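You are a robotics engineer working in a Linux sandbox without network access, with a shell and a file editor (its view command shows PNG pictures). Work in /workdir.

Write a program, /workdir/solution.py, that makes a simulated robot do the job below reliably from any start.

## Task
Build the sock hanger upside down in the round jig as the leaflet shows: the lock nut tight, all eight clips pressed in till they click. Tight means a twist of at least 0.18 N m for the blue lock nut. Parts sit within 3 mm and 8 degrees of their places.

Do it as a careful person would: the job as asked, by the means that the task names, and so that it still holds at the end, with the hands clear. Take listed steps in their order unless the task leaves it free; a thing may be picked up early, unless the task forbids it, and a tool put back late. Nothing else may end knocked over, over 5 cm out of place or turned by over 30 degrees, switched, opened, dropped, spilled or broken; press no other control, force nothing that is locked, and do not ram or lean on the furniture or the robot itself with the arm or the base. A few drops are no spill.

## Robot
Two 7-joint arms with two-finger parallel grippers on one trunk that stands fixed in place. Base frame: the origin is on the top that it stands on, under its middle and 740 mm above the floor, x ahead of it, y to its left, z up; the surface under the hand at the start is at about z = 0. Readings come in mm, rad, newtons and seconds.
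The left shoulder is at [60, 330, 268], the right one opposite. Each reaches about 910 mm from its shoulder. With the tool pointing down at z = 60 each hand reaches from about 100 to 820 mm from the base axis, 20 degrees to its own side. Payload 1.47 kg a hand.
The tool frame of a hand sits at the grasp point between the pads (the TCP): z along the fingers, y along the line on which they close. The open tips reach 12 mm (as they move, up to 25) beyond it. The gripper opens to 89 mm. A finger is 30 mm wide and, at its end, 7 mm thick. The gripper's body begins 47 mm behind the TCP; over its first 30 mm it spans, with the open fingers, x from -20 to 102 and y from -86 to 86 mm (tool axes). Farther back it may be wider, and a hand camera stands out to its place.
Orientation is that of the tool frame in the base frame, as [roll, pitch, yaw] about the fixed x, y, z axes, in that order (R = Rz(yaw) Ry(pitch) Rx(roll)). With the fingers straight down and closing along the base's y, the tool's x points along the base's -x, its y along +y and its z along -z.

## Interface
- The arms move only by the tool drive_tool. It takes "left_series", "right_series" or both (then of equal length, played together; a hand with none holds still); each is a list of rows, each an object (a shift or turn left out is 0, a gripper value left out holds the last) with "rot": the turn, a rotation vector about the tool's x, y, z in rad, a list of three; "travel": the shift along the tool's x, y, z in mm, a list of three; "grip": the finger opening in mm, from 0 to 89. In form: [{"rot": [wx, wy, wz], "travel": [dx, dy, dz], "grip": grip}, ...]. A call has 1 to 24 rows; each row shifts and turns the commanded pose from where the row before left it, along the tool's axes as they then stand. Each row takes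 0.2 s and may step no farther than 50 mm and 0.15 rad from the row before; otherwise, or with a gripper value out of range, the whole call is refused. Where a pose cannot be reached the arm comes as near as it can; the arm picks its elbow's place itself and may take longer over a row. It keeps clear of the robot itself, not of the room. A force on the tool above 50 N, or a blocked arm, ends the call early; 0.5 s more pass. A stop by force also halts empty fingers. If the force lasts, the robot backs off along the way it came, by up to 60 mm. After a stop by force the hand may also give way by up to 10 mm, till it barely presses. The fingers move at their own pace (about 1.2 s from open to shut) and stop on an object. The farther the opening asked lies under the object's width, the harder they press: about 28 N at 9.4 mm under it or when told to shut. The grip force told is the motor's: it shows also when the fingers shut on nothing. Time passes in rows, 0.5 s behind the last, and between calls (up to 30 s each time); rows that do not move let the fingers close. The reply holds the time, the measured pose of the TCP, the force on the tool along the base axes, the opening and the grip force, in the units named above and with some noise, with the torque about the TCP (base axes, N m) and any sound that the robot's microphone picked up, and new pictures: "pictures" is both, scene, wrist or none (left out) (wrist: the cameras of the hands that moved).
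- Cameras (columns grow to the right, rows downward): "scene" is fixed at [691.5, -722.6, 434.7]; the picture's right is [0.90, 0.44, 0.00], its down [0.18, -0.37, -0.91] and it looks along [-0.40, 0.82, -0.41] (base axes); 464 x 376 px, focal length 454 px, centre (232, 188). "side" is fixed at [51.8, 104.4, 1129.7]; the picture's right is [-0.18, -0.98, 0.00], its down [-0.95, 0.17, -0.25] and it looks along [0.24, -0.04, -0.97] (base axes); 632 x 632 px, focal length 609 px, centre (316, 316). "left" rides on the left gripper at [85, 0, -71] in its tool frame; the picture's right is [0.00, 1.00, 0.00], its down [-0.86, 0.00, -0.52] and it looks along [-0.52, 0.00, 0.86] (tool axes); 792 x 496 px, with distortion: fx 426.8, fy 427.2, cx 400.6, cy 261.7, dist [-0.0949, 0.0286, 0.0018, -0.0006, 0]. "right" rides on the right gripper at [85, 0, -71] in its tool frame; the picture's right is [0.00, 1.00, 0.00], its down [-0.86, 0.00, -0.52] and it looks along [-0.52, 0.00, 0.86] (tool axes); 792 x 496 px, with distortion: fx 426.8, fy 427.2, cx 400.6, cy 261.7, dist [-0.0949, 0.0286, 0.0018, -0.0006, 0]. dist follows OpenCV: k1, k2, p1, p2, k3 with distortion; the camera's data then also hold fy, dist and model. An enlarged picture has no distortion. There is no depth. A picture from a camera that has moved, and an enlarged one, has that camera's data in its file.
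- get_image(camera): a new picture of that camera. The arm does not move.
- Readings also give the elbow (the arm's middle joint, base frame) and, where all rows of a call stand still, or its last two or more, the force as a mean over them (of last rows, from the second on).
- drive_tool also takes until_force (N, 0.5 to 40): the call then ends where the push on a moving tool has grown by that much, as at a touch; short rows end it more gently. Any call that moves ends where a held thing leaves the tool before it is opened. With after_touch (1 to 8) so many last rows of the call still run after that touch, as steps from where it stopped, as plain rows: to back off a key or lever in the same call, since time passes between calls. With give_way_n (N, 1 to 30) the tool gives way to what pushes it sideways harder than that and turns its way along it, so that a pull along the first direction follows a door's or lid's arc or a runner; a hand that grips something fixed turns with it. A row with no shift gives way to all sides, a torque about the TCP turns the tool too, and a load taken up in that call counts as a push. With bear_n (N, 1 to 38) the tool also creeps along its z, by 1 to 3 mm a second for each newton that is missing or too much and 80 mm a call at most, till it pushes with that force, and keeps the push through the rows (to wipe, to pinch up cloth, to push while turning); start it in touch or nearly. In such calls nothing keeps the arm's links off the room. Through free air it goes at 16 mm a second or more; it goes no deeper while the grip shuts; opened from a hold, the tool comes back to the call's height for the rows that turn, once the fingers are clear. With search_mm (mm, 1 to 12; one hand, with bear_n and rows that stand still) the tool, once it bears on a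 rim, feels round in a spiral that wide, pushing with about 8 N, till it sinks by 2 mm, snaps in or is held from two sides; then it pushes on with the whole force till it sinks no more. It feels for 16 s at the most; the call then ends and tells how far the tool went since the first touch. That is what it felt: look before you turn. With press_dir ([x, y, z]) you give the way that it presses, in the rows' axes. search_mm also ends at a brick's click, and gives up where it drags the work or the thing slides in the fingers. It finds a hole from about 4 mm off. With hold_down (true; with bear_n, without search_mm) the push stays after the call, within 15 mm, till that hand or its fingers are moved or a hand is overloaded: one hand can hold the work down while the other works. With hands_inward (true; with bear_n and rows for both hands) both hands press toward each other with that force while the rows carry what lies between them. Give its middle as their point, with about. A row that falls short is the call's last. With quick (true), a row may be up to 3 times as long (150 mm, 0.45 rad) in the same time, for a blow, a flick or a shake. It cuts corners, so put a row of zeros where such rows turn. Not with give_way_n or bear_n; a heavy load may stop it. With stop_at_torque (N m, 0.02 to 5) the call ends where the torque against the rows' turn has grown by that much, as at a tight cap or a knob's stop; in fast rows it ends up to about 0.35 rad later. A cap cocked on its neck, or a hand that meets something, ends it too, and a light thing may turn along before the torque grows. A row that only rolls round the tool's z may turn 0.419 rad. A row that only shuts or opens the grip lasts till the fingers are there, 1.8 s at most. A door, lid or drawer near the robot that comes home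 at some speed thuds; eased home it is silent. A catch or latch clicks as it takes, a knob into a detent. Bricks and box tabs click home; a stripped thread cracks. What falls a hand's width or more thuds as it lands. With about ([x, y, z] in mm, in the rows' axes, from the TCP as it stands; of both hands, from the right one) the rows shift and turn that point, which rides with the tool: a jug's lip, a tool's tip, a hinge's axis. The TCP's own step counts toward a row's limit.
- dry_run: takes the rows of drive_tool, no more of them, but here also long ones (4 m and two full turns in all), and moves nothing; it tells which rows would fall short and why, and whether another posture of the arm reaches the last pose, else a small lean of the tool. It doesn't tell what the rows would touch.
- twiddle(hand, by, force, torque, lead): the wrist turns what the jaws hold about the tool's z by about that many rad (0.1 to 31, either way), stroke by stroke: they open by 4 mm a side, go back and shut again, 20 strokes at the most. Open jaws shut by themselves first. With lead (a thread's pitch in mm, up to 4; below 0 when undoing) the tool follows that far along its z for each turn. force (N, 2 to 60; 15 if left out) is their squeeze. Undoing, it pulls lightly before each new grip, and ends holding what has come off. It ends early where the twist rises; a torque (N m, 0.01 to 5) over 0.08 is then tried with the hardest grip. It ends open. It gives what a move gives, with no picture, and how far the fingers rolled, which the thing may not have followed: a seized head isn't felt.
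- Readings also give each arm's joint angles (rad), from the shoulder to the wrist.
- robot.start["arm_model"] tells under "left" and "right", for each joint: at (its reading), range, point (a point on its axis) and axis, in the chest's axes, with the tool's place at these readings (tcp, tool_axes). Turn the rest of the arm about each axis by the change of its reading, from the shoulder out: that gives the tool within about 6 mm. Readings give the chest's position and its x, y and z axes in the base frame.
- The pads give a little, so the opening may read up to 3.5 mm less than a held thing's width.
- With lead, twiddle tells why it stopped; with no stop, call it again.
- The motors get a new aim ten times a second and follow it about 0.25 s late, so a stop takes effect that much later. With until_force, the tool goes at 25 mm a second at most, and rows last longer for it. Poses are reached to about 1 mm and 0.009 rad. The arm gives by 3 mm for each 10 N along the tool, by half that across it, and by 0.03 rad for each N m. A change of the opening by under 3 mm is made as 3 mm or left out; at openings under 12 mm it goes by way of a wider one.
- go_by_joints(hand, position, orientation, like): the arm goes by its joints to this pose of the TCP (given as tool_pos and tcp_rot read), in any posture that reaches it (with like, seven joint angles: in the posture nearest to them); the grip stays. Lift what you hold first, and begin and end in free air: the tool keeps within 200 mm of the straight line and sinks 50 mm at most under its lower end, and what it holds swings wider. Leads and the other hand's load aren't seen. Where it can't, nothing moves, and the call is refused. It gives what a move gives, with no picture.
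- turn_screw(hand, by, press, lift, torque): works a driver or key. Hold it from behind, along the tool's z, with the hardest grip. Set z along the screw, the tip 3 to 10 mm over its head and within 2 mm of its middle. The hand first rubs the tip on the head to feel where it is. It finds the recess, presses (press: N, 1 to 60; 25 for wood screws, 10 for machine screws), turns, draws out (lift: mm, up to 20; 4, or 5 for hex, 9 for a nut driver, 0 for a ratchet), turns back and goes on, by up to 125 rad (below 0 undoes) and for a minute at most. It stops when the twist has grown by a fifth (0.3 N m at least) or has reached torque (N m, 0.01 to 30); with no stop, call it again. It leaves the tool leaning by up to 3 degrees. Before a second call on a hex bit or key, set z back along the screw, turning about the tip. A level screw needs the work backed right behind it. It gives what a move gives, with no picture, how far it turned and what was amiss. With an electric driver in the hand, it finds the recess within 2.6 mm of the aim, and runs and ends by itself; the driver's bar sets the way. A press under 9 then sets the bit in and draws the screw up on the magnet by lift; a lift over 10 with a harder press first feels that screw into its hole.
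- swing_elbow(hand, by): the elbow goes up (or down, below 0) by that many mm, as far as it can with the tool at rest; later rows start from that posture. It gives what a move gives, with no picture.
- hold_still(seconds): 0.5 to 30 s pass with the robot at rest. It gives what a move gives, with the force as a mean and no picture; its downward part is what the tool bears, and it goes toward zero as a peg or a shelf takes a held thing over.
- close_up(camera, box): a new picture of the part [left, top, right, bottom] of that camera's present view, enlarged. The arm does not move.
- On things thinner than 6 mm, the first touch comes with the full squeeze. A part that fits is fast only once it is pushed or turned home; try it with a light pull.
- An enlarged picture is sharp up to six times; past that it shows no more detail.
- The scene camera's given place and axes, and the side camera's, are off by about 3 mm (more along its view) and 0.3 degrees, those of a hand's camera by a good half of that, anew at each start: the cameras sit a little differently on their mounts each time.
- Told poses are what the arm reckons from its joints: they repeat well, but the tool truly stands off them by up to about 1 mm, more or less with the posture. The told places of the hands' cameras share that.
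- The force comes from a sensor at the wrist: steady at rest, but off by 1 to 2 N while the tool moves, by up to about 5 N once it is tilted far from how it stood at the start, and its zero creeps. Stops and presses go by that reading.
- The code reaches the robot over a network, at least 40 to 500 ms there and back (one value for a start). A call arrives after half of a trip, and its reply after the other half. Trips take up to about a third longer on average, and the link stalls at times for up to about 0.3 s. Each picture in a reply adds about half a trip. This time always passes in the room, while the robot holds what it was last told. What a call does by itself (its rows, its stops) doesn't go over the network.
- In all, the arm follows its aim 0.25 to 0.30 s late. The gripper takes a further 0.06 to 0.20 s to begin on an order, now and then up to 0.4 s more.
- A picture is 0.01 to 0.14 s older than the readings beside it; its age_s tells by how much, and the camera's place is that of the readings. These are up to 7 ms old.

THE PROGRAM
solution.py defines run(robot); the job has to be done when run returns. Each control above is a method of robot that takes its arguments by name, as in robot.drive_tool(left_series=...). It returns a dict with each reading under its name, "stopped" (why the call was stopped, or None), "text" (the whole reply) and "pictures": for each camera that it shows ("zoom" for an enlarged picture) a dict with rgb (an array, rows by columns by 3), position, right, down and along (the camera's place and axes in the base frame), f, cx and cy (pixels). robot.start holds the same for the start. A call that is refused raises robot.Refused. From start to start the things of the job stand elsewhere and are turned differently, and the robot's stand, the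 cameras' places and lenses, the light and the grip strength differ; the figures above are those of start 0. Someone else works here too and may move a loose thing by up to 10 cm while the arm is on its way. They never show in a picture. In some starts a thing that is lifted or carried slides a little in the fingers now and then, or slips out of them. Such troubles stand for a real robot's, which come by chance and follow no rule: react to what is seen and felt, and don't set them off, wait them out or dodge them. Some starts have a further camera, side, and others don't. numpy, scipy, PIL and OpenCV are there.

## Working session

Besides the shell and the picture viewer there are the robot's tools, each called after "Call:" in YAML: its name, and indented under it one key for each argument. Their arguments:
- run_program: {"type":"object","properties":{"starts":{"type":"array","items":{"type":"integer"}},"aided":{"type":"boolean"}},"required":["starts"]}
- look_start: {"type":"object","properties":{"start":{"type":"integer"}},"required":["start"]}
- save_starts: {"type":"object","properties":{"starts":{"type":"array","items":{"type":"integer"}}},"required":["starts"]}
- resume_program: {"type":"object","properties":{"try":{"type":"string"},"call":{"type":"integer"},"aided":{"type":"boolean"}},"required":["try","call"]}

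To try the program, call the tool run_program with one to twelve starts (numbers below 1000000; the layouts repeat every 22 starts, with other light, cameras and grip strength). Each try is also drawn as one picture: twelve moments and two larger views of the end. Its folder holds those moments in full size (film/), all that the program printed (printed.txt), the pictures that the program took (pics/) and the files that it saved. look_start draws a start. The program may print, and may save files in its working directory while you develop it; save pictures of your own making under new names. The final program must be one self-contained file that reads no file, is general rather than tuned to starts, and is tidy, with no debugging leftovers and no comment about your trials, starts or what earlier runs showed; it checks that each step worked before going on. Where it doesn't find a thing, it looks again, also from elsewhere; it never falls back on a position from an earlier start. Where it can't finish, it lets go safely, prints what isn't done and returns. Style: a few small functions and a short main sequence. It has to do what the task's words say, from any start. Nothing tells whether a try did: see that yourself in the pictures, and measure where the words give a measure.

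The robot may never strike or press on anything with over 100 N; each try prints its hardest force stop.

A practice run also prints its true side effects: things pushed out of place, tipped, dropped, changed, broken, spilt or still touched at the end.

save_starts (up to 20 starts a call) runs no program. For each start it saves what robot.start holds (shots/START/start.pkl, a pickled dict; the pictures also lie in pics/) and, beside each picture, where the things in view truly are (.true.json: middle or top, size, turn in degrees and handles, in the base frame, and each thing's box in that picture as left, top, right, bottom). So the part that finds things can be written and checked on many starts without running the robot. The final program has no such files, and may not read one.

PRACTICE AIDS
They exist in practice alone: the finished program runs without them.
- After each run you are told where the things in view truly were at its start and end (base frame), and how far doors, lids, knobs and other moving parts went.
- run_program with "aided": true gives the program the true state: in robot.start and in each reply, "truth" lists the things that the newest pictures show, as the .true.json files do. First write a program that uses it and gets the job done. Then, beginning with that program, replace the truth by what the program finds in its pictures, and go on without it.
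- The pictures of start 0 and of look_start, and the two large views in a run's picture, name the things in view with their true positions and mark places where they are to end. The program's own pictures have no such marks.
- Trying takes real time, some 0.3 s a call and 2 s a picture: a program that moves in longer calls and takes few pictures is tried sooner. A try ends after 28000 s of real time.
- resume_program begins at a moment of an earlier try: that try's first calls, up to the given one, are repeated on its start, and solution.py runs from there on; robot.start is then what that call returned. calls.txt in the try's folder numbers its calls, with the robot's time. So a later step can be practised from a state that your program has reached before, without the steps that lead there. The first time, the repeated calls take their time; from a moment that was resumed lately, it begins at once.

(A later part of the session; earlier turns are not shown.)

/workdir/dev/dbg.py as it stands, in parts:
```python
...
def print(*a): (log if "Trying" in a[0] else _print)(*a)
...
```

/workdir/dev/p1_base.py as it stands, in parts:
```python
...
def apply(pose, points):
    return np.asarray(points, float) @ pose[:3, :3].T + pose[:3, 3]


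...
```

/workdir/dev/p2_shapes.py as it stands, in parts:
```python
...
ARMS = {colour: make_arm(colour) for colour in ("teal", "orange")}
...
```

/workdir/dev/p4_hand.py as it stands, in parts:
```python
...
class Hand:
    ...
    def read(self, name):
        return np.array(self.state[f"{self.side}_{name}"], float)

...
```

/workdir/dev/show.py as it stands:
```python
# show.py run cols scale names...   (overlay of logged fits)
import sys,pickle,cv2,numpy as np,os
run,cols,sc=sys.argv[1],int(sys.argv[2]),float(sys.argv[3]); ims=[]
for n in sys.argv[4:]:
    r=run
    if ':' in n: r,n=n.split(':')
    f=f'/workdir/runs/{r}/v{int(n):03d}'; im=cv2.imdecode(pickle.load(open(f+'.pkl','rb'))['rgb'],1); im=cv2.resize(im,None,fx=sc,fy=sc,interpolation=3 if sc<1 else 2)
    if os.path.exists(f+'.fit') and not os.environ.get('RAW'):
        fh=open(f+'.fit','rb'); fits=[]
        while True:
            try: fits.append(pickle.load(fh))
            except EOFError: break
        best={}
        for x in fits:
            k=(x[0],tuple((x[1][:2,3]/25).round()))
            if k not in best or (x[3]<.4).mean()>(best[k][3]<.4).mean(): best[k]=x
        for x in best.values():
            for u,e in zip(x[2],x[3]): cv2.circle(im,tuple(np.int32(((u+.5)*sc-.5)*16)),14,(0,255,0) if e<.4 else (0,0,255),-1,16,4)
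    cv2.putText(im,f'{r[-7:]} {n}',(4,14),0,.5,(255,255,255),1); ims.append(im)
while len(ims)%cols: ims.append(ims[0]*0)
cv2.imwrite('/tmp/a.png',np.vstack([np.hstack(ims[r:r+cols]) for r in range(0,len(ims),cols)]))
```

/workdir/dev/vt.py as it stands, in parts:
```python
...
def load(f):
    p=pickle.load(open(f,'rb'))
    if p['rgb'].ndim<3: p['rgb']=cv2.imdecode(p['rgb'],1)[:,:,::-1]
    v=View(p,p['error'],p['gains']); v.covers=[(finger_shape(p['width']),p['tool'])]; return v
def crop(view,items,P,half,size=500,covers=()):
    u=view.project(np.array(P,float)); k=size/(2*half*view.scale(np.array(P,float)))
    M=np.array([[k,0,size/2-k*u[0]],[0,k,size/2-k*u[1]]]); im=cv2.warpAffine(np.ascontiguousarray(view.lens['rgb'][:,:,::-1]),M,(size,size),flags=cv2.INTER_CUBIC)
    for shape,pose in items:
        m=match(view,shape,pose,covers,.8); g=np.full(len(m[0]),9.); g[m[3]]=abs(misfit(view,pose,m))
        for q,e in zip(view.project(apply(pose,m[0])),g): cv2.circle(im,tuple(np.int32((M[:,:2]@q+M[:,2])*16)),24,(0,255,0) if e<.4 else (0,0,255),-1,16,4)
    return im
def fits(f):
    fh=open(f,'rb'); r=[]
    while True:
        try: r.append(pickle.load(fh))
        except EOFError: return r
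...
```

```bash
cd /workdir; grep -vE "fit measure|reaches|^Trying" runs/020_start14/log.txt | awk '/DROP call 146/,/RAKED/' | sed -e 's/ T \[[^]]*\]//; s/stopped in row//; s/ J \[.*//' -e "s/[(']//g; s/), /; /g; s/, / /g" | cut -c1-260 | head -48; RAW=1 python3 dev/show.py 020_start14 3 0.55 30 31 32 33 34 38
```

```text
  DROP call 146 255.9 [375.8 441.1 139.9] 0 1.0]] heard: thud  12 left hand): the held thing left the tool; the commanded pose is now the measured one
look v030 left 262.1 [366.6 393.5 196.8] hd -101
look v031 left 265.9 [421.9 423.2 196.3] hd -21
look v032 left 269.8 [400.8 484.1 196.3] hd 59
look v033 left 273.6 [339.  472.9 196.3] hd 140
SEARCH v030 4 orange [375.8 441.1 139.9] score 0.68 at [350.86 464.86   8.07] tilt 1 cpu 7.21
plan orange arm [351. 465.   8.] 3 lean 1 -> 0 cpu 0.97
  . l 294.0 drive 7 {until_force: 4} [359.9 465.5  27.2] F [ 0.1 -0.2  0.1] w 18.4 J3 -1.6 
  . l 295.3 drive 1 {} [359.9 465.6  27.2] F [ 0.3 -0.1 -0.1] w 0.0 J3 -1.6 
TROUBLE the fingers did not get the orange arm
  . l 303.9 go_by 0 {position: [329.8 450.2 279.7] orientation: [3.14 -0.003 0.002] like: [-0.4213560669127963 -0.65 0.0 2.4 0.0 1.35 -0.4193608448704387]} [329.8 450.4 280.2] F [ 0.4 -0.1  0.4] w 18.0 J3 -0.0 
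look v034 left 309.9 [346.5 416.2 195.7] hd -95
look v035 left 313.7 [398.2 451.8 195.9] hd -15
look v036 left 317.5 [372.1 509.3 195.5] hd 65
look v037 left 321.4 [310.5 492.7 196.1] hd 145
SEARCH v034 4 orange [350.86 464.86   8.07] score 0.57 at [385.22 425.39   8.09] tilt 2 cpu 9.66
plan orange arm [385. 425.   8.] 3 lean 2 -> 0 cpu 0.54
  . l 343.8 drive 7 {until_force: 4} [393.8 427.7  26.5] F [0.3 0.1 0.4] w 18.0 J3 -0.1 
  . l 345.2 drive 1 {} [393.7 427.9  26.8] F [0.8 0.  0.4] w 7.9 J3 -0.1 
look v038 left 354.0 [398.9 183.9 117.9] hd -135
   over [-0.3   0.36  8.81] [0.32 0.02 0.12]
  . l 359.0 drive 6 {until_force: 4} [400.2 184.6  99.1] F [ 0.5 -0.2  1.2] w 7.9 J3 0.0  6 left hand): TOUCH
height 0.71
look v039 left 364.1 [399.1 185.1 143.9] hd -135
BUILT orange arm [15.07 -15.23 72.00 | -0.00 -0.01 -44.95]
plan orange arm [372. 569.   8.] 2 lean 0 -> 0 cpu 1.19
look v040 left 376.1 [368.8 577.   76.1] hd 112
   fit inspect orange 0.62 n183 d [-0.13 0.24 0.22 | -0.00 -0.03 -0.06]
   fit inspect orange 0.27 n194 d [0.14 1.39 0.01 | 0.00 0.00 -1.56]
  . l 381.1 drive 8 {until_force: 4} [368.4 577.3  26.1] F [ 0.6 -0.3  0.1] w 17.6 J3 -0.2 
  . l 382.6 drive 1 {} [368.3 577.2  26.1] F [ 0.7 -0.2  0. ] w 7.9 J3 -0.2 
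look v041 left 391.8 [329.4 183.5 117.5] hd -47
   over [0.27 0.13 8.76] [-0.08 -0.18  0.21]
  . l 396.6 drive 6 {until_force: 4} [332.1 183.4  99.3] F [ 1.  -0.3  1.1] w 7.9 J3 0.1  6 left hand): TOUCH
height 0.12
look v042 left 402.3 [333.5 181.9 143.8] hd -45
BUILT orange arm [14.94 15.52 72.00 | 0.00 -0.00 44.52]
plan orange arm [443. 551.   8.] 1 lean 0 -> 0 cpu 0.95
look v043 left 410.5 [443.1 559.7  77. ] hd -98
   fit inspect orange 0.46 n199 d [-0.05 -0.55 0.20 | -0.00 0.02 0.04]
   fit inspect orange 0.19 n185 d [0.12 1.22 0.02 | -0.00 0.00 -1.45]
look v044 left 416.6 [490.2 409.9 320.7] hd 0
look v045 left 421.0 [299.9 570.  320.1] hd 74
look v046 left 427.8 [330.4 280.4 320.4] hd -69
survey [teal arm 170.0 321.0 -111; teal arm 416.0 331.0 -71; lock nut 497.0 337.0 -34; teal arm 320.0 340.0 -105; orange arm 659.0 -57.0 68)]
TROUBLE the orange arm was not where it had been
plan orange arm [659. -57.   8.] 1 None cpu 0.63
RAKED False orange arm [659. -57.   8.] to None lean 0 cpu 0.44
```

View /tmp/a.png

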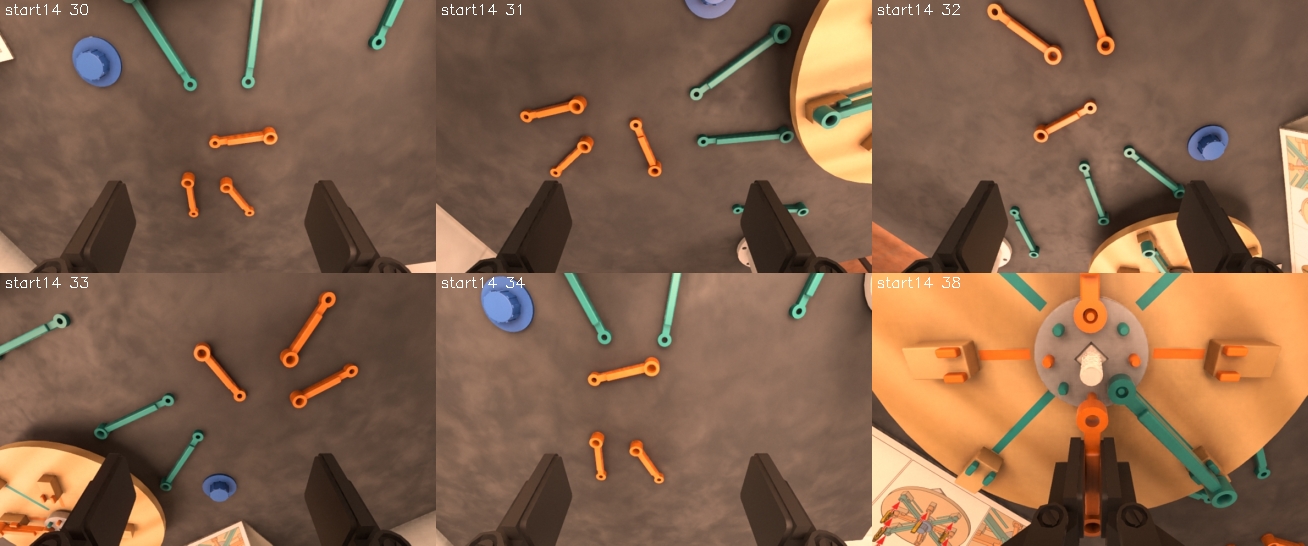

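```bash
cd /workdir; cat > /tmp/t2.py <<'E'
exec(open('/workdir/dev/vt.py').read())
ims=[]
for run,n in (('020_start14',43),('020_start14',40),('020_start4',43)):
    f='/workdir/runs/%s/v%03d'%(run,n); v=load(f+'.pkl'); x=max([x for x in fits(f+'.fit') if x[0] in ARMS],key=lambda x:(x[3]<.4).mean())
    print(v.lens['gains'], np.median(v.rgb.reshape(-1,3),axis=0))
    ims.append(crop(v,[(ARMS[x[0]],x[1])],apply(x[1],ARMS[x[0]].middle),52 if x[0]=='orange' else 75,440))
cv2.imwrite('/tmp/a.png',np.hstack(ims))
E
python3 /tmp/t2.py; for r in runs/020_*; do echo $r $(grep "fit inspect" $r/log.txt | awk '{k=$3; if($4>0.0 && k!="CLIP"){ if(k==p && c==1){m=($4>m?$4:m); printf "%s%.2f ", substr(k,1,1), m; c=0} else {m=$4;c=1;p=k} }}'); done
```

```text
[1.02 1.   1.06] [135.1  101.    88.22]
[1.02 1.   1.06] [132.03  97.    83.97]
[0.97 1.   1.  ] [84.24 76.   65.8 ]
runs/020_start11 H1.00 t0.94 t0.90 t0.91 t0.96 o0.94 o0.70 o0.93 o0.73 o0.79 N0.77
runs/020_start14 H0.99 t0.96 o0.57 o0.51 o0.62 o0.46 t0.98 t0.97
runs/020_start16 H1.00 t0.97 o0.07 o0.93 o0.93 o0.96 o0.96 t0.91 t0.95 t0.96 N0.80
runs/020_start19 H1.00 t0.98 o0.93 o0.94 o0.95 o0.97 t0.98 t0.96 N0.77
runs/020_start4 H1.00 t0.94 o0.93 o0.92 o0.96 o0.94 t0.90 t0.98 t0.91 t0.98
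runs/020_start9 H0.97 t0.94 o0.91 o0.78 o0.71 o0.88 t0.88 t0.89 t0.91 N0.89
```

View /tmp/a.png

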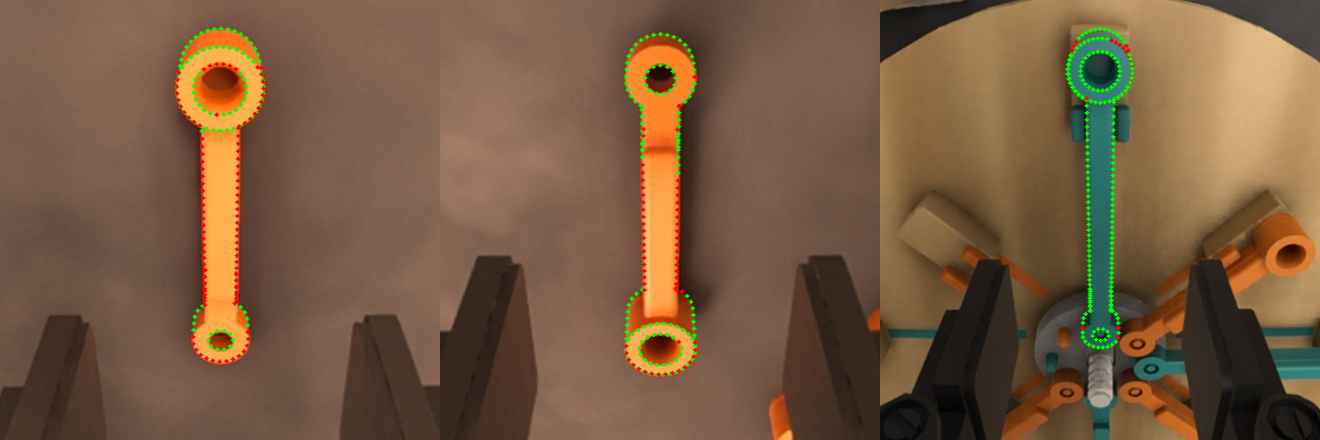

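```bash
cd /workdir; wc -l dev/p*.py dev/dbg.py; cat dev/build.sh; cat dev/p1_base.py dev/p2_shapes.py
```

```text
  101 dev/p1_base.py
  159 dev/p2_shapes.py
  322 dev/p3_vision.py
  143 dev/p4_hand.py
  109 dev/p5_kinds.py
  451 dev/p6_bench.py
  212 dev/p7_job.py
   84 dev/dbg.py
 1581 total
cd /workdir; cat dev/p[1-7]_*.py $@ > solution.py; python3 -c "import solution" ; rm -f log.txt; rm -rf __pycache__
"""Builds the sock hanger in its jig: hook, hub, eight arms, lock nut, eight clips.

Lengths are in mm and poses are 4 x 4 matrices in the base frame. A hand's "heading" is the
compass direction of its tool x, the side that carries the camera.
"""
from dataclasses import dataclass
from functools import cached_property
from itertools import product

import cv2
import numpy as np
from scipy import ndimage
from scipy.optimize import least_squares
from scipy.spatial import ConvexHull, KDTree
from scipy.spatial.transform import Rotation


class Trouble(Exception):
    """A step did not work."""


class Dropped(Trouble):
    """The part in hand has left the fingers."""


# ---------------------------------------------------------------- poses

def pose_of(position=(0, 0, 0), turn=(0, 0, 0)):
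    pose = np.eye(4)
    pose[:3, :3] = cv2.Rodrigues(np.array(turn, float))[0]
    pose[:3, 3] = position
    return pose


def level(position, yaw=0.0):
    return pose_of(position, (0, 0, yaw))


def tool_down(position, heading, lean=0.0):
    return level(position, heading) @ pose_of(turn=(np.pi, 0, 0)) @ pose_of(turn=(0, lean, 0))


def shifted(pose, shift):
    return pose_of(shift) @ pose


def raised(pose, height):
    return shifted(pose, (0, 0, height))


def apply(pose, points):
    return np.asarray(points, float) @ pose[:3, :3].T + pose[:3, 3]


def turn_of(pose):
    return Rotation.from_matrix(pose[:3, :3]).as_rotvec()


def yaw_of(pose):
    return np.arctan2(pose[1, 0] - pose[0, 1], pose[0, 0] + pose[1, 1])


def heading_of(pose):
    return np.arctan2(pose[0, 1], -pose[1, 1])


def tilt_of(pose):
    return np.arccos(np.clip(pose[2, 2], -1, 1))


def lean_of(tool):
    return np.pi - tilt_of(tool)


def backed(tool, distance):
    return tool @ pose_of((0, 0, -distance))


def alike(pose, other):
    change = inv(pose) @ other
    return norm(change[:3, 3]) < 5 and norm(turn_of(change)) < 0.15


def wrap(angle, period=2 * np.pi):
    return (angle + period / 2) % period - period / 2


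def unit(angle):
    return np.array([np.cos(angle), np.sin(angle), 0.0])


def bearing(vector):
    return np.arctan2(vector[1], vector[0])


def lattice(*axes):
    return np.stack(np.meshgrid(*axes, indexing="ij"), -1).astype(float)


inv, norm = np.linalg.inv, np.linalg.norm
QUARTERS, TWELFTHS, BOTH_WAYS = np.arange(4) * np.pi / 2, np.arange(12) * np.pi / 6, (0, np.pi)


# ---------------------------------------------------------------- shapes of the things

JIG_TOP, JIG_RADIUS, REST_TOP, PIN_CIRCLE, TRAY_TOP = 58.0, 144.0, 72.0, 21.5, 16.0
WRIST_LENGTH = 247.0


class Solid:
    """A convex piece. Its colour names the contrast that its outline is found by."""

    def __init__(self, vertices, colour=None):
        self.vertices, self.colour = np.asarray(vertices, float), colour
        self.faces = np.unique(ConvexHull(self.vertices).equations.round(4), axis=0)

    def hides(self, eye, points, grow, reach=1.0):
        """Which sight lines pass through it, grown by grow, up to reach times the way to their point."""
        outside = self.faces[:, :3] @ eye + self.faces[:, 3] - grow
        rate = (points - eye) @ self.faces[:, :3].T + 1e-9
        crossing = -outside / rate
        return np.where(rate < 0, crossing, 0).max(1) < np.where(rate > 0, crossing, 99).min(1).clip(max=reach)

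    def shell(self, pitch=4.0):
        """Points on and just under its surface."""
        low, high = self.vertices.min(0), self.vertices.max(0)
        grid = lattice(*[np.linspace(a, b, int((b - a) / pitch) + 2) for a, b in zip(low, high)]).reshape(-1, 3)
        depth = -(grid @ self.faces[:, :3].T + self.faces[:, 3]).max(1)
        return np.vstack([self.vertices, grid[(depth > -0.01) & (depth < 0.8 * pitch)]])


class Shape:
    """Solids, and rims on upper faces: (anticlockwise corners, contrast of the inside)."""

    def __init__(self, solids, rims=(), folds=1):
        self.solids, self.rims, self.folds = solids, rims, folds
        self.vertices = np.vstack([s.vertices for s in solids])
        self.middle = (self.vertices.min(0) + self.vertices.max(0)) / 2
        self.radius = norm(self.vertices - self.middle, axis=1).max()
        self.centres = np.array([s.vertices.mean(0) for s in solids])
        self.radii = np.array([norm(s.vertices - c, axis=1).max() for s, c in zip(solids, self.centres)])

    def in_line(self, eye, points):
        """The numbers of the solids that may stand in line with the eye and one of the points."""
        rays, toward = points - eye, self.centres - eye
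        along = toward @ (rays / norm(rays, axis=1, keepdims=True)).T
        return np.flatnonzero(((toward ** 2).sum(1)[:, None] - along.clip(0) ** 2 < (self.radii[:, None] + 1) ** 2).any(1))

    @cached_property
    def cloud(self):
        return np.vstack([s.shell() for s in self.solids])


def circle(radius, z, centre=(0, 0, 0), count=32):
    return np.array([radius * unit(a) for a in np.linspace(0, 2 * np.pi, count + 1)]) + (*centre[:2], z)


def oblong(x0, x1, half, z, y=0.0):
    return np.array([(x0, y + half, z), (x0, y - half, z), (x1, y - half, z), (x1, y + half, z), (x0, y + half, z)])


def turned(profile, colour, centre=(0, 0, 0), count=32):
    return Solid(np.vstack([circle(r, z, centre, count)[1:] for r, z in profile]), colour)


def block(x0, x1, half, z0, z1, colour=None, y=0.0, yaw=0.0):
    corners = np.vstack([oblong(x0, x1, half, z, y)[1:] for z in (z0, z1)])
    return Solid(apply(level((0, 0, 0), yaw), corners), colour)


def spoke_colour(spoke):
    return "orange" if spoke % 2 else "teal"


def arm_length(colour):
    return 106.0 if colour == "teal" else 70.0


def make_jig():
    solids = [turned([(JIG_RADIUS, 44), (JIG_RADIUS, JIG_TOP)], None, count=48), block(-50, 50, 35, 0, 44)]
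    rims = [(oblong(-24.3, 24.3, 4.6, JIG_TOP), "dark")]
    for spoke in range(8):
        colour, yaw = spoke_colour(spoke), spoke * np.pi / 4
        end = PIN_CIRCLE + arm_length(colour)
        solids.append(block(end - 25, end + 8, 9, JIG_TOP, REST_TOP, yaw=yaw))
        solids += [block(end - 25, end - 13, 2.3, REST_TOP, REST_TOP + 5.5, y=y, yaw=yaw) for y in (-6.9, 6.9)]
        stripe = np.roll(oblong(35, end - 27, 3, JIG_TOP)[:4], 1, axis=0)
        rims.append((apply(level((0, 0, 0), yaw), stripe), colour))
    return Shape(solids, rims, folds=2)


def make_hook():
    """The whole hook, and the head that shows while it hangs in a slot."""
    post = [block(-5.9, 5.9, 5.9, 3.8, 13, "pale"), turned([(5.1, 13), (5.1, 36), (4.2, 38)], "pale", count=16)]
    bend = [(17 * np.cos(a), 0, 17 * np.sin(a) - 31.5) for a in np.radians(np.linspace(141, 365, 9))]
    spine = np.array([(0, 0, 0), (0, 0, -10.7), *bend])
    rings = [apply(pose_of(point, (0, np.arctan2(along[0], along[2]), 0)), circle(4, 0, count=12)[1:])
             for point, along in zip(spine, np.gradient(spine, axis=0))]
    loop, flange = [Solid(np.vstack(pair), "pale") for pair in zip(rings, rings[1:])], [(13, 0), (13, 3.8)]
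    return (Shape([turned(flange, "pale")] + post + loop, [(circle(4.2, 38), "any")]),
            Shape([turned(flange, None)] + post, [(circle(13, 3.8), "pale")], folds=2))


def make_stand(head):
    rims = head.rims + [(oblong(-24.3, 24.3, 4.6, 0), "dark"), (oblong(-36, 36, 22, 0), "wood")]
    return Shape(head.solids + [block(-36, 36, 22, -JIG_TOP, 0)], rims, folds=2)


def make_hub():
    pins = [turned([(2.75, 10), (2.75, 15.3), (1.75, 17)], spoke_colour(k), PIN_CIRCLE * unit(k * np.pi / 4), 12)
            for k in range(8)]
    return Shape([turned([(29.4, 0), (29.4, 10)], "any", count=48)] + pins, [(oblong(-6.35, 6.35, 6.35, 10), "any")], 4)


def make_arm(colour):
    end = (arm_length(colour), 0, 0)
    solids = [turned([(7.3, 0), (7.3, 8)], colour), turned([(8.8, 0), (8.8, 15)], colour, end),
              block(6, 17, 4, 0, 8, colour), block(15.5, end[0] - 7.5, 3.9, 0, 11.7, colour)]
    return Shape(solids, [(circle(3.25, 8), "dark"), (circle(5.35, 15, end), "dark"), (circle(8.8, 15, end), "light")])


def make_clip():
    def jaws(*profile):
        return Solid(np.vstack([oblong(-x, x, 5.9, z)[1:] for x, z in profile]), "yellow")
    return Shape([turned([(2.7, -10), (3.9, -8.2), (3.9, 0)], "yellow", count=16), turned([(7.3, 0), (7.3, 2.4)], "yellow"),
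                  jaws((7.2, 2.4), (5.9, 17)), jaws((5.9, 17), (5.9, 31), (3.0, 40))], folds=2)


JIG, HUB, CLIP = make_jig(), make_hub(), make_clip()
HOOK, HOOK_HEAD = make_hook()
STAND = make_stand(HOOK_HEAD)
ARMS = {colour: make_arm(colour) for colour in ("teal", "orange")}
NUT = Shape([turned([(27.3, 0), (27.3, 4)], "blue", count=48), turned([(14.4, 4), (14.4, 21)], "blue")],
            [(circle(14.1, 21), "light")], folds=36)
STAND_BLOCK, TRAY_CELL = Shape(STAND.solids[-1:]), Shape([turned([(34, -TRAY_TOP), (34, 0)], None, count=12)])
COLUMN = Shape([turned([(64, 0), (64, 12)], None), turned([(48, 12), (48, 330)], None)])
LEAFLET = Shape([Solid(np.vstack([oblong(-8, 190, 222, 0), oblong(182, 190, 222, 230)]))])


def tip_reach(opening):
    """How far the finger tips stand out beyond the TCP."""
    return np.interp(opening, (0, 15, 30, 45, 60, 75, 89), (24.8, 25.1, 24.8, 23.4, 21.0, 17.2, 12.0))


def gripper_boxes(opening):
    """Lower and upper corners, in the tool frame, of body, camera, cable box, wrist, fingers and knuckles."""
    tip, gap = tip_reach(opening), opening / 2
    boxes = [((-22, -58, -150), (22, 58, -47)), ((20, -22, -105), (102, 22, -47)), ((-75, -30, -170), (40, 30, -85)),
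             ((-90, -90, -300), (90, 90, -190))]
    for x, out, back, front in ((15, 7, 50, 0), (9, 14, 50, 9), (19, 35, 75, 48)):
        boxes += [((-x, gap, tip - back), (x, gap + out, tip - front)), ((-x, -gap - out, tip - back), (x, -gap, tip - front))]
    return np.array(boxes, float)


def gripper_corners(opening):
    return np.array([corner for low, high in gripper_boxes(opening) for corner in product(*zip(low, high))])


def finger_shape(opening):
    return Shape([block(a[0], b[0], (b[1] - a[1]) / 2, a[2], b[2], y=(a[1] + b[1]) / 2) for a, b in gripper_boxes(opening)[4:]])
```

```bash
cd /workdir; cat dev/p3_vision.py
```

```text
# ---------------------------------------------------------------- seeing

CONTRASTS = {"teal": (-1, 1, 0), "orange": (0.7, 0, -0.7), "blue": (-1, 0, 1), "yellow": (-0.3, 1, -1.1),
             "pale": (-0.3, 0, 1), "wood": (1, 0, -1), "light": (0.4, 0.4, 0.4), "dark": (-0.4, -0.4, -0.4)}
ORANGE_ON_WOOD = (1, -1.1, -0.2)
HUES = {"teal": (150, 200, 0.3), "orange": (8, 33, 0.58), "blue": (205, 245, 0.35), "yellow": (40, 66, 0.62),
        "wood": (24, 52, 0.27)}


class View:
    """A picture with its camera; covers are the (shape, pose) pairs that may hide what is sought."""

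    def __init__(self, picture, error=np.zeros(6), gains=1.0, offset=(0, 0, 0)):
        self.lens, self.covers = picture, []
        self.rgb = (picture["rgb"] * gains).astype(np.float32)
        axes = Rotation.from_matrix(np.array([picture[k] for k in ("right", "down", "along")]).T)
        self.told = pose_of(picture["position"] + np.array(offset), axes.as_rotvec())
        self.pose = self.told @ pose_of(error[:3], error[3:])
        self.size = np.array(self.rgb.shape[1::-1])
        self.focal = np.array([picture["f"], picture.get("fy", picture["f"])])
        self.centre = np.array([picture["cx"], picture["cy"]]) - 0.5
        self.dist = np.array(picture.get("dist", np.zeros(5)), float)

    def project(self, points, camera=None):
        x, y, z = apply(inv(self.pose if camera is None else camera), points).T
        x, y = (x / z.clip(1)).clip(-1.6, 1.6), (y / z.clip(1)).clip(-1.6, 1.6)
        k1, k2, p1, p2, k3 = self.dist
        r = x * x + y * y
        gain = 1 + r * (k1 + r * (k2 + r * k3))
        bent = (x * gain + 2 * p1 * x * y + p2 * (r + 2 * x * x), y * gain + p1 * (r + 2 * y * y) + 2 * p2 * x * y)
        return np.stack(bent, -1) * self.focal + self.centre

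    def on_level(self, pixels, z):
        flat = (np.reshape(pixels, (-1, 1, 2)) - self.centre) / self.focal
        flat = cv2.undistortPoints(flat, np.eye(3), self.dist)[:, 0]
        rays = np.c_[flat, np.ones(len(flat))] @ self.pose[:3, :3].T
        return (self.pose[:3, 3] + rays * (z - self.pose[2, 3]) / rays[:, 2:].clip(max=-0.02)).squeeze()

    def scale(self, point):
        """Pixels per mm at a point."""
        return self.focal[0] / max(apply(inv(self.pose), point)[2], 1)

    def shows(self, points, margin=4):
        pixels = self.project(points)
        return ((pixels > margin) & (pixels < self.size - margin)).all(-1)

    def uncovered(self, points, covers):
        free = self.shows(points)
        for shape, pose in covers:
            back = inv(pose)
            eye, local = apply(back, self.pose[:3, 3]), apply(back, points)
            for number in shape.in_line(eye, local):
                free &= ~shape.solids[number].hides(eye, local, grow=0.8, reach=0.985)
        return free

    @cached_property
    def hsv(self):
        return cv2.split(cv2.cvtColor(cv2.GaussianBlur(self.rgb, (0, 0), 0.8) / 255, cv2.COLOR_RGB2HSV))

    def mask(self, colour):
        hue, saturation, value = self.hsv
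        if colour == "pale":
            return (saturation < 0.25) & (value > 1.45 * np.median(value[(saturation < 0.25) & (value > 0.14)].clip(max=0.45)))
        low, high, least = HUES[colour]
        return (hue > low) & (hue < high) & (saturation > least) & (value > 0.12)


def strung(corners, pixels, spacing):
    """Points and directions along a polyline, evenly spaced in the picture."""
    way = np.r_[0, np.cumsum(norm(np.diff(pixels, axis=0), axis=1))]
    count = int(np.clip(way[-1] / spacing, 8, 90))
    at = (np.arange(count) + 0.5) / count * way[-1]
    leg = np.clip(np.searchsorted(way, at) - 1, 0, len(corners) - 2)
    along = corners[leg + 1] - corners[leg]
    share = (at - way[leg]) / np.maximum(way[leg + 1] - way[leg], 1e-9)
    return corners[leg] + along * share[:, None], along / norm(along, axis=1, keepdims=True)


def edges(view, shape, pose, covers):
    """The visible edge points of a shape: (points, directions, contrasts), in the shape's frame."""
    eye, spacing = apply(inv(pose), view.pose[:3, 3]), max(2.5, 1.6 * view.scale(apply(pose, shape.middle)))
    lines = [(corners, colour, -1) for corners, colour in shape.rims if corners[0, 2] < eye[2]]
    for number, solid in enumerate(shape.solids):
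        if solid.colour:
            pixels = view.project(apply(pose, solid.vertices)).astype(np.float32)
            hull = cv2.convexHull(pixels, clockwise=True, returnPoints=False).ravel()
            lines.append((solid.vertices[np.r_[hull, hull[0]]], solid.colour, number))
    columns = []
    for corners, colour, owner in lines:
        points, along = strung(corners, view.project(apply(pose, corners)), spacing)
        columns.append((points, along, [colour] * len(points), [owner] * len(points)))
    points, along, colours, owners = (np.concatenate(column) for column in zip(*columns))
    free = view.uncovered(apply(pose, points), view.covers + list(covers))
    outward = np.cross(points - eye, along)
    probes = points + 0.6 * (owners >= 0)[:, None] * outward / (norm(outward, axis=1, keepdims=True) + 1e-9)
    for number in shape.in_line(eye, points):
        solid = shape.solids[number]
        alike = (owners >= 0) & (colours == solid.colour)
        free &= (owners == number) | ~solid.hides(eye, probes, -0.25, np.where(alike, 9, 1))
    return points[free], along[free], colours[free]


def match(view, shape, pose, covers, reach):
    """Seeks each edge point across its edge, within reach mm: (points, pixels, normals, found)."""
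    points, along, colours = edges(view, shape, pose, covers)
    if len(points) == 0:
        return points, points[:, :2], points[:, :2], np.zeros(0, bool)
    pixels = view.project(apply(pose, points))
    tangents = view.project(apply(pose, points + 0.1 * along)) - pixels
    tangents /= norm(tangents, axis=1, keepdims=True) + 1e-9
    normals = tangents[:, ::-1] * (-1, 1)
    span = np.ceil(max(2.0, reach * view.scale(apply(pose, shape.middle))))
    steps = np.arange(-span - 3, span + 3.1, 0.5)
    grid = (pixels[:, None] + normals[:, None] * steps[:, None]).astype(np.float32)
    profile = sum(cv2.remap(view.rgb, grid + np.float32(k * tangents[:, None]), None, cv2.INTER_LINEAR,
                            borderMode=cv2.BORDER_REPLICATE) for k in (-1, 0, 1)) / 3
    slopes = ndimage.gaussian_filter1d(profile, 1.8, axis=1, order=1) * 2
    weights = np.array([CONTRASTS.get(colour, (0, 0, 0)) for colour in colours], float)
    weights[(colours == "orange") & (profile[:, -1, 2] < 0.75 * profile[:, -1, 0])] = ORANGE_ON_WOOD
    fall = np.where((colours == "any")[:, None], norm(slopes, axis=2) / 2, -np.einsum("nsc,nc->ns", slopes, weights))
    best = np.argmax((fall * np.exp(-0.7 * (steps / span) ** 2))[:, 6:-6], axis=1) + 6
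    rows = np.arange(len(points))
    for _ in range(2):
        best += np.argmax([fall[rows, best + k] for k in (-1, 0, 1)], axis=0) - 1
    before, peak, after = (fall[rows, best + k] for k in (-1, 0, 1))
    found = (peak > 2.0) & (peak >= before) & (peak >= after)
    offsets = steps[best] + 0.25 * ((before - after) / np.minimum(before - 2 * peak + after, -1e-6)).clip(-2, 2)
    return points, pixels + normals * offsets[:, None], normals, found


def misfit(view, pose, matched, camera=None):
    """Distances in mm between edge points and the edges found for them."""
    points, pixels, normals, found = matched
    world = apply(pose, points[found])
    gaps = ((view.project(world, camera) - pixels[found]) * normals[found]).sum(1)
    return gaps / view.scale(world.mean(0)) if found.any() else gaps


def softened(gaps, limit):
    return np.sign(gaps) * limit * np.sqrt(np.log1p((gaps / limit) ** 2))


FLAT = (20, 20, 0.3, 0.002, 0.002, 1.0)
FREE = (20, 20, 20, 1.0, 1.0, 1.0)


def fit(views, shape, guess, slack=FLAT, covers=(), reach=5.0, axes=np.eye(4)):
    """The pose near a guess that fits the pictures, and the share of its edges that is seen there.

    slack tells how far it may shift along and turn about the given axes, at the shape's middle.
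    """
    pivot, slack = axes.copy(), np.array(slack)
    pivot[:3, 3] = apply(guess, shape.middle)
    held = inv(pivot) @ guess

    def pose_at(change):
        return pivot @ pose_of(change[:3] * slack[:3], change[3:] * slack[3:]) @ held

    def gaps_at(change):
        return np.concatenate([misfit(view, pose_at(change), m) for view, m in zip(views, matches)])

    change = np.zeros(6)
    for span in np.r_[reach, np.geomspace(reach, 0.8, 4)]:
        matches = [match(view, shape, pose_at(change), covers, span) for view in views]
        gaps, step = gaps_at(change), np.zeros(6)
        if len(gaps) < 8:
            return guess, 0.0
        rates = np.array([gaps_at(change + nudge) - gaps for nudge in np.eye(6) * 1e-3]) * 1e3
        for _ in range(8):
            weighted = rates / (1 + ((gaps + step @ rates) * 3 / span) ** 2)
            step = -np.linalg.solve(weighted @ rates.T + np.eye(6) / 2, weighted @ gaps + change / 2)
        change = change + step
    good = abs(gaps_at(change)) < max(0.35, 0.7 / views[0].scale(pivot[:3, 3]))
    return pose_at(change), float(good.sum() / max(sum(len(m[0]) for m in matches), 20))


def silhouette(view, shape, pose, corner, size):
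    canvas = np.zeros(size[::-1], np.uint8)
    for solid in shape.solids[:-1] if shape is STAND else shape.solids:
        pixels = (view.project(apply(pose, solid.vertices)) - corner) * 8
        cv2.fillConvexPoly(canvas, cv2.convexHull(pixels.astype(np.int32)), 1, shift=3)
    return canvas.astype(np.float32)


def likeliest(view, shape, height, mask, pixel, wander):
    """The upright poses at a height, near a pixel, whose silhouettes are most like the mask."""
    middle, trials = shape.middle[2] + height, []
    centre, pixel = view.on_level(pixel, middle), np.round(pixel).astype(int)
    half = int(shape.radius * view.scale(centre) * 1.35) + 5
    patch = cv2.getRectSubPix(mask, (2 * (half + wander) + 1,) * 2, tuple(map(float, pixel)))
    border = np.ones((2 * int(1.5 * view.scale(centre)) + 3,) * 2)
    spacing = min(7 / norm((shape.vertices - shape.middle)[:, :2], axis=1).max(), 0.4)
    for yaw in np.arange(0, 2 * np.pi / shape.folds - 0.01, spacing):
        pose = level(centre, yaw) @ pose_of(-shape.middle)
        stencil = silhouette(view, shape, pose, pixel - half, (2 * half + 1,) * 2)
        overlap = cv2.matchTemplate(patch, 1.6 * stencil - 0.6 * cv2.dilate(stencil, border), cv2.TM_CCORR)
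        _, most, _, at = cv2.minMaxLoc(overlap)
        trials.append((most / max(stencil.sum(), 1), shifted(pose, view.on_level(pixel + at - wander, middle) - centre)))
    least = max(0.3, 0.75 * max(share for share, _ in trials))
    return [pose for share, pose in trials if share > least]


def spot(view, shape, colour, height, where):
    """All things of one shape that stand upright at a height, among the places that pass where: [(pose, score)]."""
    mask, things = view.mask(colour).astype(np.float32), []
    count, labels, stats, centres = cv2.connectedComponentsWithStats(mask.astype(np.uint8))
    for label in range(1, count):
        centre = view.on_level(centres[label], shape.middle[2] + height)
        if stats[label, 4] <= 40 or not where(centre):
            continue
        blob, area = labels == label, silhouette(view, shape, pose_of(centre - shape.middle), 0, tuple(view.size)).sum()
        while 0.35 * area < blob.sum() < 6 * area:
            pixels = np.argwhere(blob)[:, ::-1]
            wander = int(np.ptp(pixels, axis=0).max() * (0.5 if len(pixels) > 1.3 * area else 0.35)) + 2
            fits = [fit([view], shape, guess, reach=4) for guess in likeliest(view, shape, height, mask, pixels.mean(0), wander)]
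            pose, score = max(fits, key=lambda f: f[1], default=(None, 0))
            if score < 0.55:
                break
            things.append((pose, score))
            taken = cv2.dilate(silhouette(view, shape, pose, 0, tuple(view.size)), np.ones((5, 5))) > 0
            if not (blob & taken).any():
                break
            blob &= ~taken
    return things


def white_balance(picture):
    """Gains that make the grey of the table neutral."""
    view = View(picture)
    _, saturation, value = view.hsv
    grey = np.median(view.rgb[(saturation < 0.25) & (value > 0.14) & (value < 0.45)], axis=0)
    return grey[1] / grey * (1.04, 1, 0.96)


def sampled(view, layer, points):
    """A picture layer's values at points in the room; 0.5 where the picture doesn't show them."""
    flat = points.reshape(-1, 3)
    columns, rows = view.project(flat).round().astype(int).clip(0, view.size - 1).T
    return np.where(view.shows(flat, 0), layer[rows, columns], 0.5).reshape(points.shape[:-1]).astype(np.float32)


def spot_jig(view):
    """The jig's pose and its score, from its round wooden top, its stripes and its slot."""
    grid = lattice(range(0, 760, 4), range(-460, 540, 4), [JIG_TOP])[:, :, 0]
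    radii = 4 * np.hypot(*np.mgrid[-42:43, -42:43])
    disc = np.select([radii < JIG_RADIUS, radii < JIG_RADIUS + 22], [1.0, -1.5])
    wood = cv2.filter2D(sampled(view, view.mask("wood"), grid) - 0.5, -1, disc, borderType=cv2.BORDER_CONSTANT)
    centre = grid.reshape(-1, 3)[wood.argmax()] * (1, 1, 0)
    stripes = np.array([r * unit(k * np.pi / 2) + (0, 0, JIG_TOP) for k in range(4) for r in range(36, 100, 2)])
    guesses = [level(centre + (x, y, 0), yaw) for x in range(-12, 13, 3) for y in range(-12, 13, 3)
               for yaw in np.radians(np.arange(0, 90, 2))]
    teal = sampled(view, view.mask("teal"), np.array([apply(guess, stripes) for guess in guesses]))
    best = guesses[teal.sum(1).argmax()]
    fits = [fit([view], JIG, best @ level((0, 0, 0), yaw), reach=4) for yaw in (0, np.pi / 2)]
    return max(fits, key=lambda f: f[1])


def spot_leaflet(view, jig):
    """The pose of the bright card that leans behind the jig, or None."""
    value = view.hsv[2]
    bright = value > cv2.threshold((value * 255).clip(0, 255).astype(np.uint8), 0, 1, cv2.THRESH_OTSU)[0] / 255
    face = lattice((6, 14, 40, 90), range(-204, 205, 34), [0]).reshape(-1, 3) @ [[0.64, 0, 0.77], [0, 1, 0], [0, 0, 0]]
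    beside = lattice((6, 14, 40, 90), (-232, -220, 220, 232), [0]).reshape(-1, 3) @ [[0.64, 0, 0.77], [0, 1, 0], [0, 0, 0]]
    table = np.vstack([beside, lattice((-16, -6), range(-204, 205, 34), [0]).reshape(-1, 3)])
    guesses = [level(jig[:3, 3] + (x, y, 0), yaw) for x in range(150, 400, 7) for y in range(-200, 201, 14)
               for yaw in np.radians(range(-21, 22, 3))]
    inside, outside = (sampled(view, bright, np.array([apply(guess, points) for guess in guesses])).mean(1)
                       for points in (face, table))
    return guesses[np.argmax(inside - outside)] if max(inside - outside) > 0.45 else None


def stray_colour(views, colour, grid, known, others):
    """Which points of a grid show a colour in every picture that can see them, and belong to nothing known."""
    points = grid.reshape(-1, 3)
    masks = [cv2.morphologyEx(view.mask(colour).astype(np.uint8), cv2.MORPH_CLOSE, np.ones((9, 9))) for view in views]
    hits = np.array([sampled(view, cv2.dilate(mask, np.ones((3, 3))), points) == 1 for view, mask in zip(views, masks)])
    likely = np.flatnonzero(hits.sum(0) >= 2)
    likely, stray = likely[others.query(points[likely], distance_upper_bound=5)[0] > 5], np.zeros(len(points), bool)
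    if len(likely):
        seen = np.array([view.uncovered(points[likely], view.covers + known) for view in views])
        agree, differ = (seen & hits[:, likely]).sum(0), (seen & ~hits[:, likely]).sum(0)
        stray[likely] = (agree >= 2) & (differ == 0)
    return stray.reshape(grid.shape[:-1])


def poses_in(points, shape, stances):
    """The poses, a few for each stance, in which a shape best fills a cluster of points."""
    tree, sample = KDTree(points), shape.cloud[np.linspace(0, len(shape.cloud) - 1, 120).astype(int)]
    centred, poses = pose_of(-shape.cloud.mean(0)), []

    def misfit_of(pose):
        return tree.query(apply(pose, sample))[0].clip(2).mean()
    for stance in stances:
        guesses = [level(points.mean(0) - (0, 0, 3), yaw) @ pose_of(turn=(0, pitch, 0)) @ pose_of(turn=turn_of(stance)) @ centred
                   for yaw in np.radians(range(0, 360, 8)) for pitch in np.radians((0, 14, -14, 32, -32))]
        guesses.sort(key=misfit_of)
        others = [guess for guess in guesses if norm(turn_of(inv(guesses[0]) @ guess)) > 1.2]
        for pose in guesses[:1] + others[:1]:
            for step in (6, 6, 3, 3):
                pose = min((shifted(pose, step * np.array(way)) for way in product((0, -1, 1), repeat=3)), key=misfit_of)
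            poses.append(pose)
    least = min(map(misfit_of, poses))
    return [pose for pose in poses if misfit_of(pose) < least + 2]


def spot_fallen(views, shape, colour, stances, centre, known):
    """The pose and score of a thing that lies in any way near a centre, from pictures taken round it."""
    grid = lattice(range(-150, 151, 4), range(-150, 151, 4), range(2, 140, 4)) + (*centre[:2], 0)
    others = KDTree(np.vstack([apply(pose, other.cloud) for other, pose in known]))
    labels, count = ndimage.label(stray_colour(views, colour, grid, known, others), np.ones((3, 3, 3)))
    sizes, best = np.bincount(labels.ravel(), minlength=count + 1)[1:], (None, 0.0)
    for label in np.argsort(-sizes)[:5]:
        if sizes[label] > 20 and best[1] < 0.7:
            for guess in poses_in(grid[labels == label + 1], shape, stances):
                pose, _ = fit(views, shape, guess, FREE, known, reach=6)
                pose, score = fit(views, shape, pose, FREE, known, reach=3)
                points = apply(pose, shape.cloud)
                if points[:, 2].min() > -2 and np.mean(others.query(points)[0] < 2) < 0.5:
                    best = max(best, (pose, score + 0.05 * (tilt_of(pose) < 0.1)), key=lambda f: f[1])
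    return best
```

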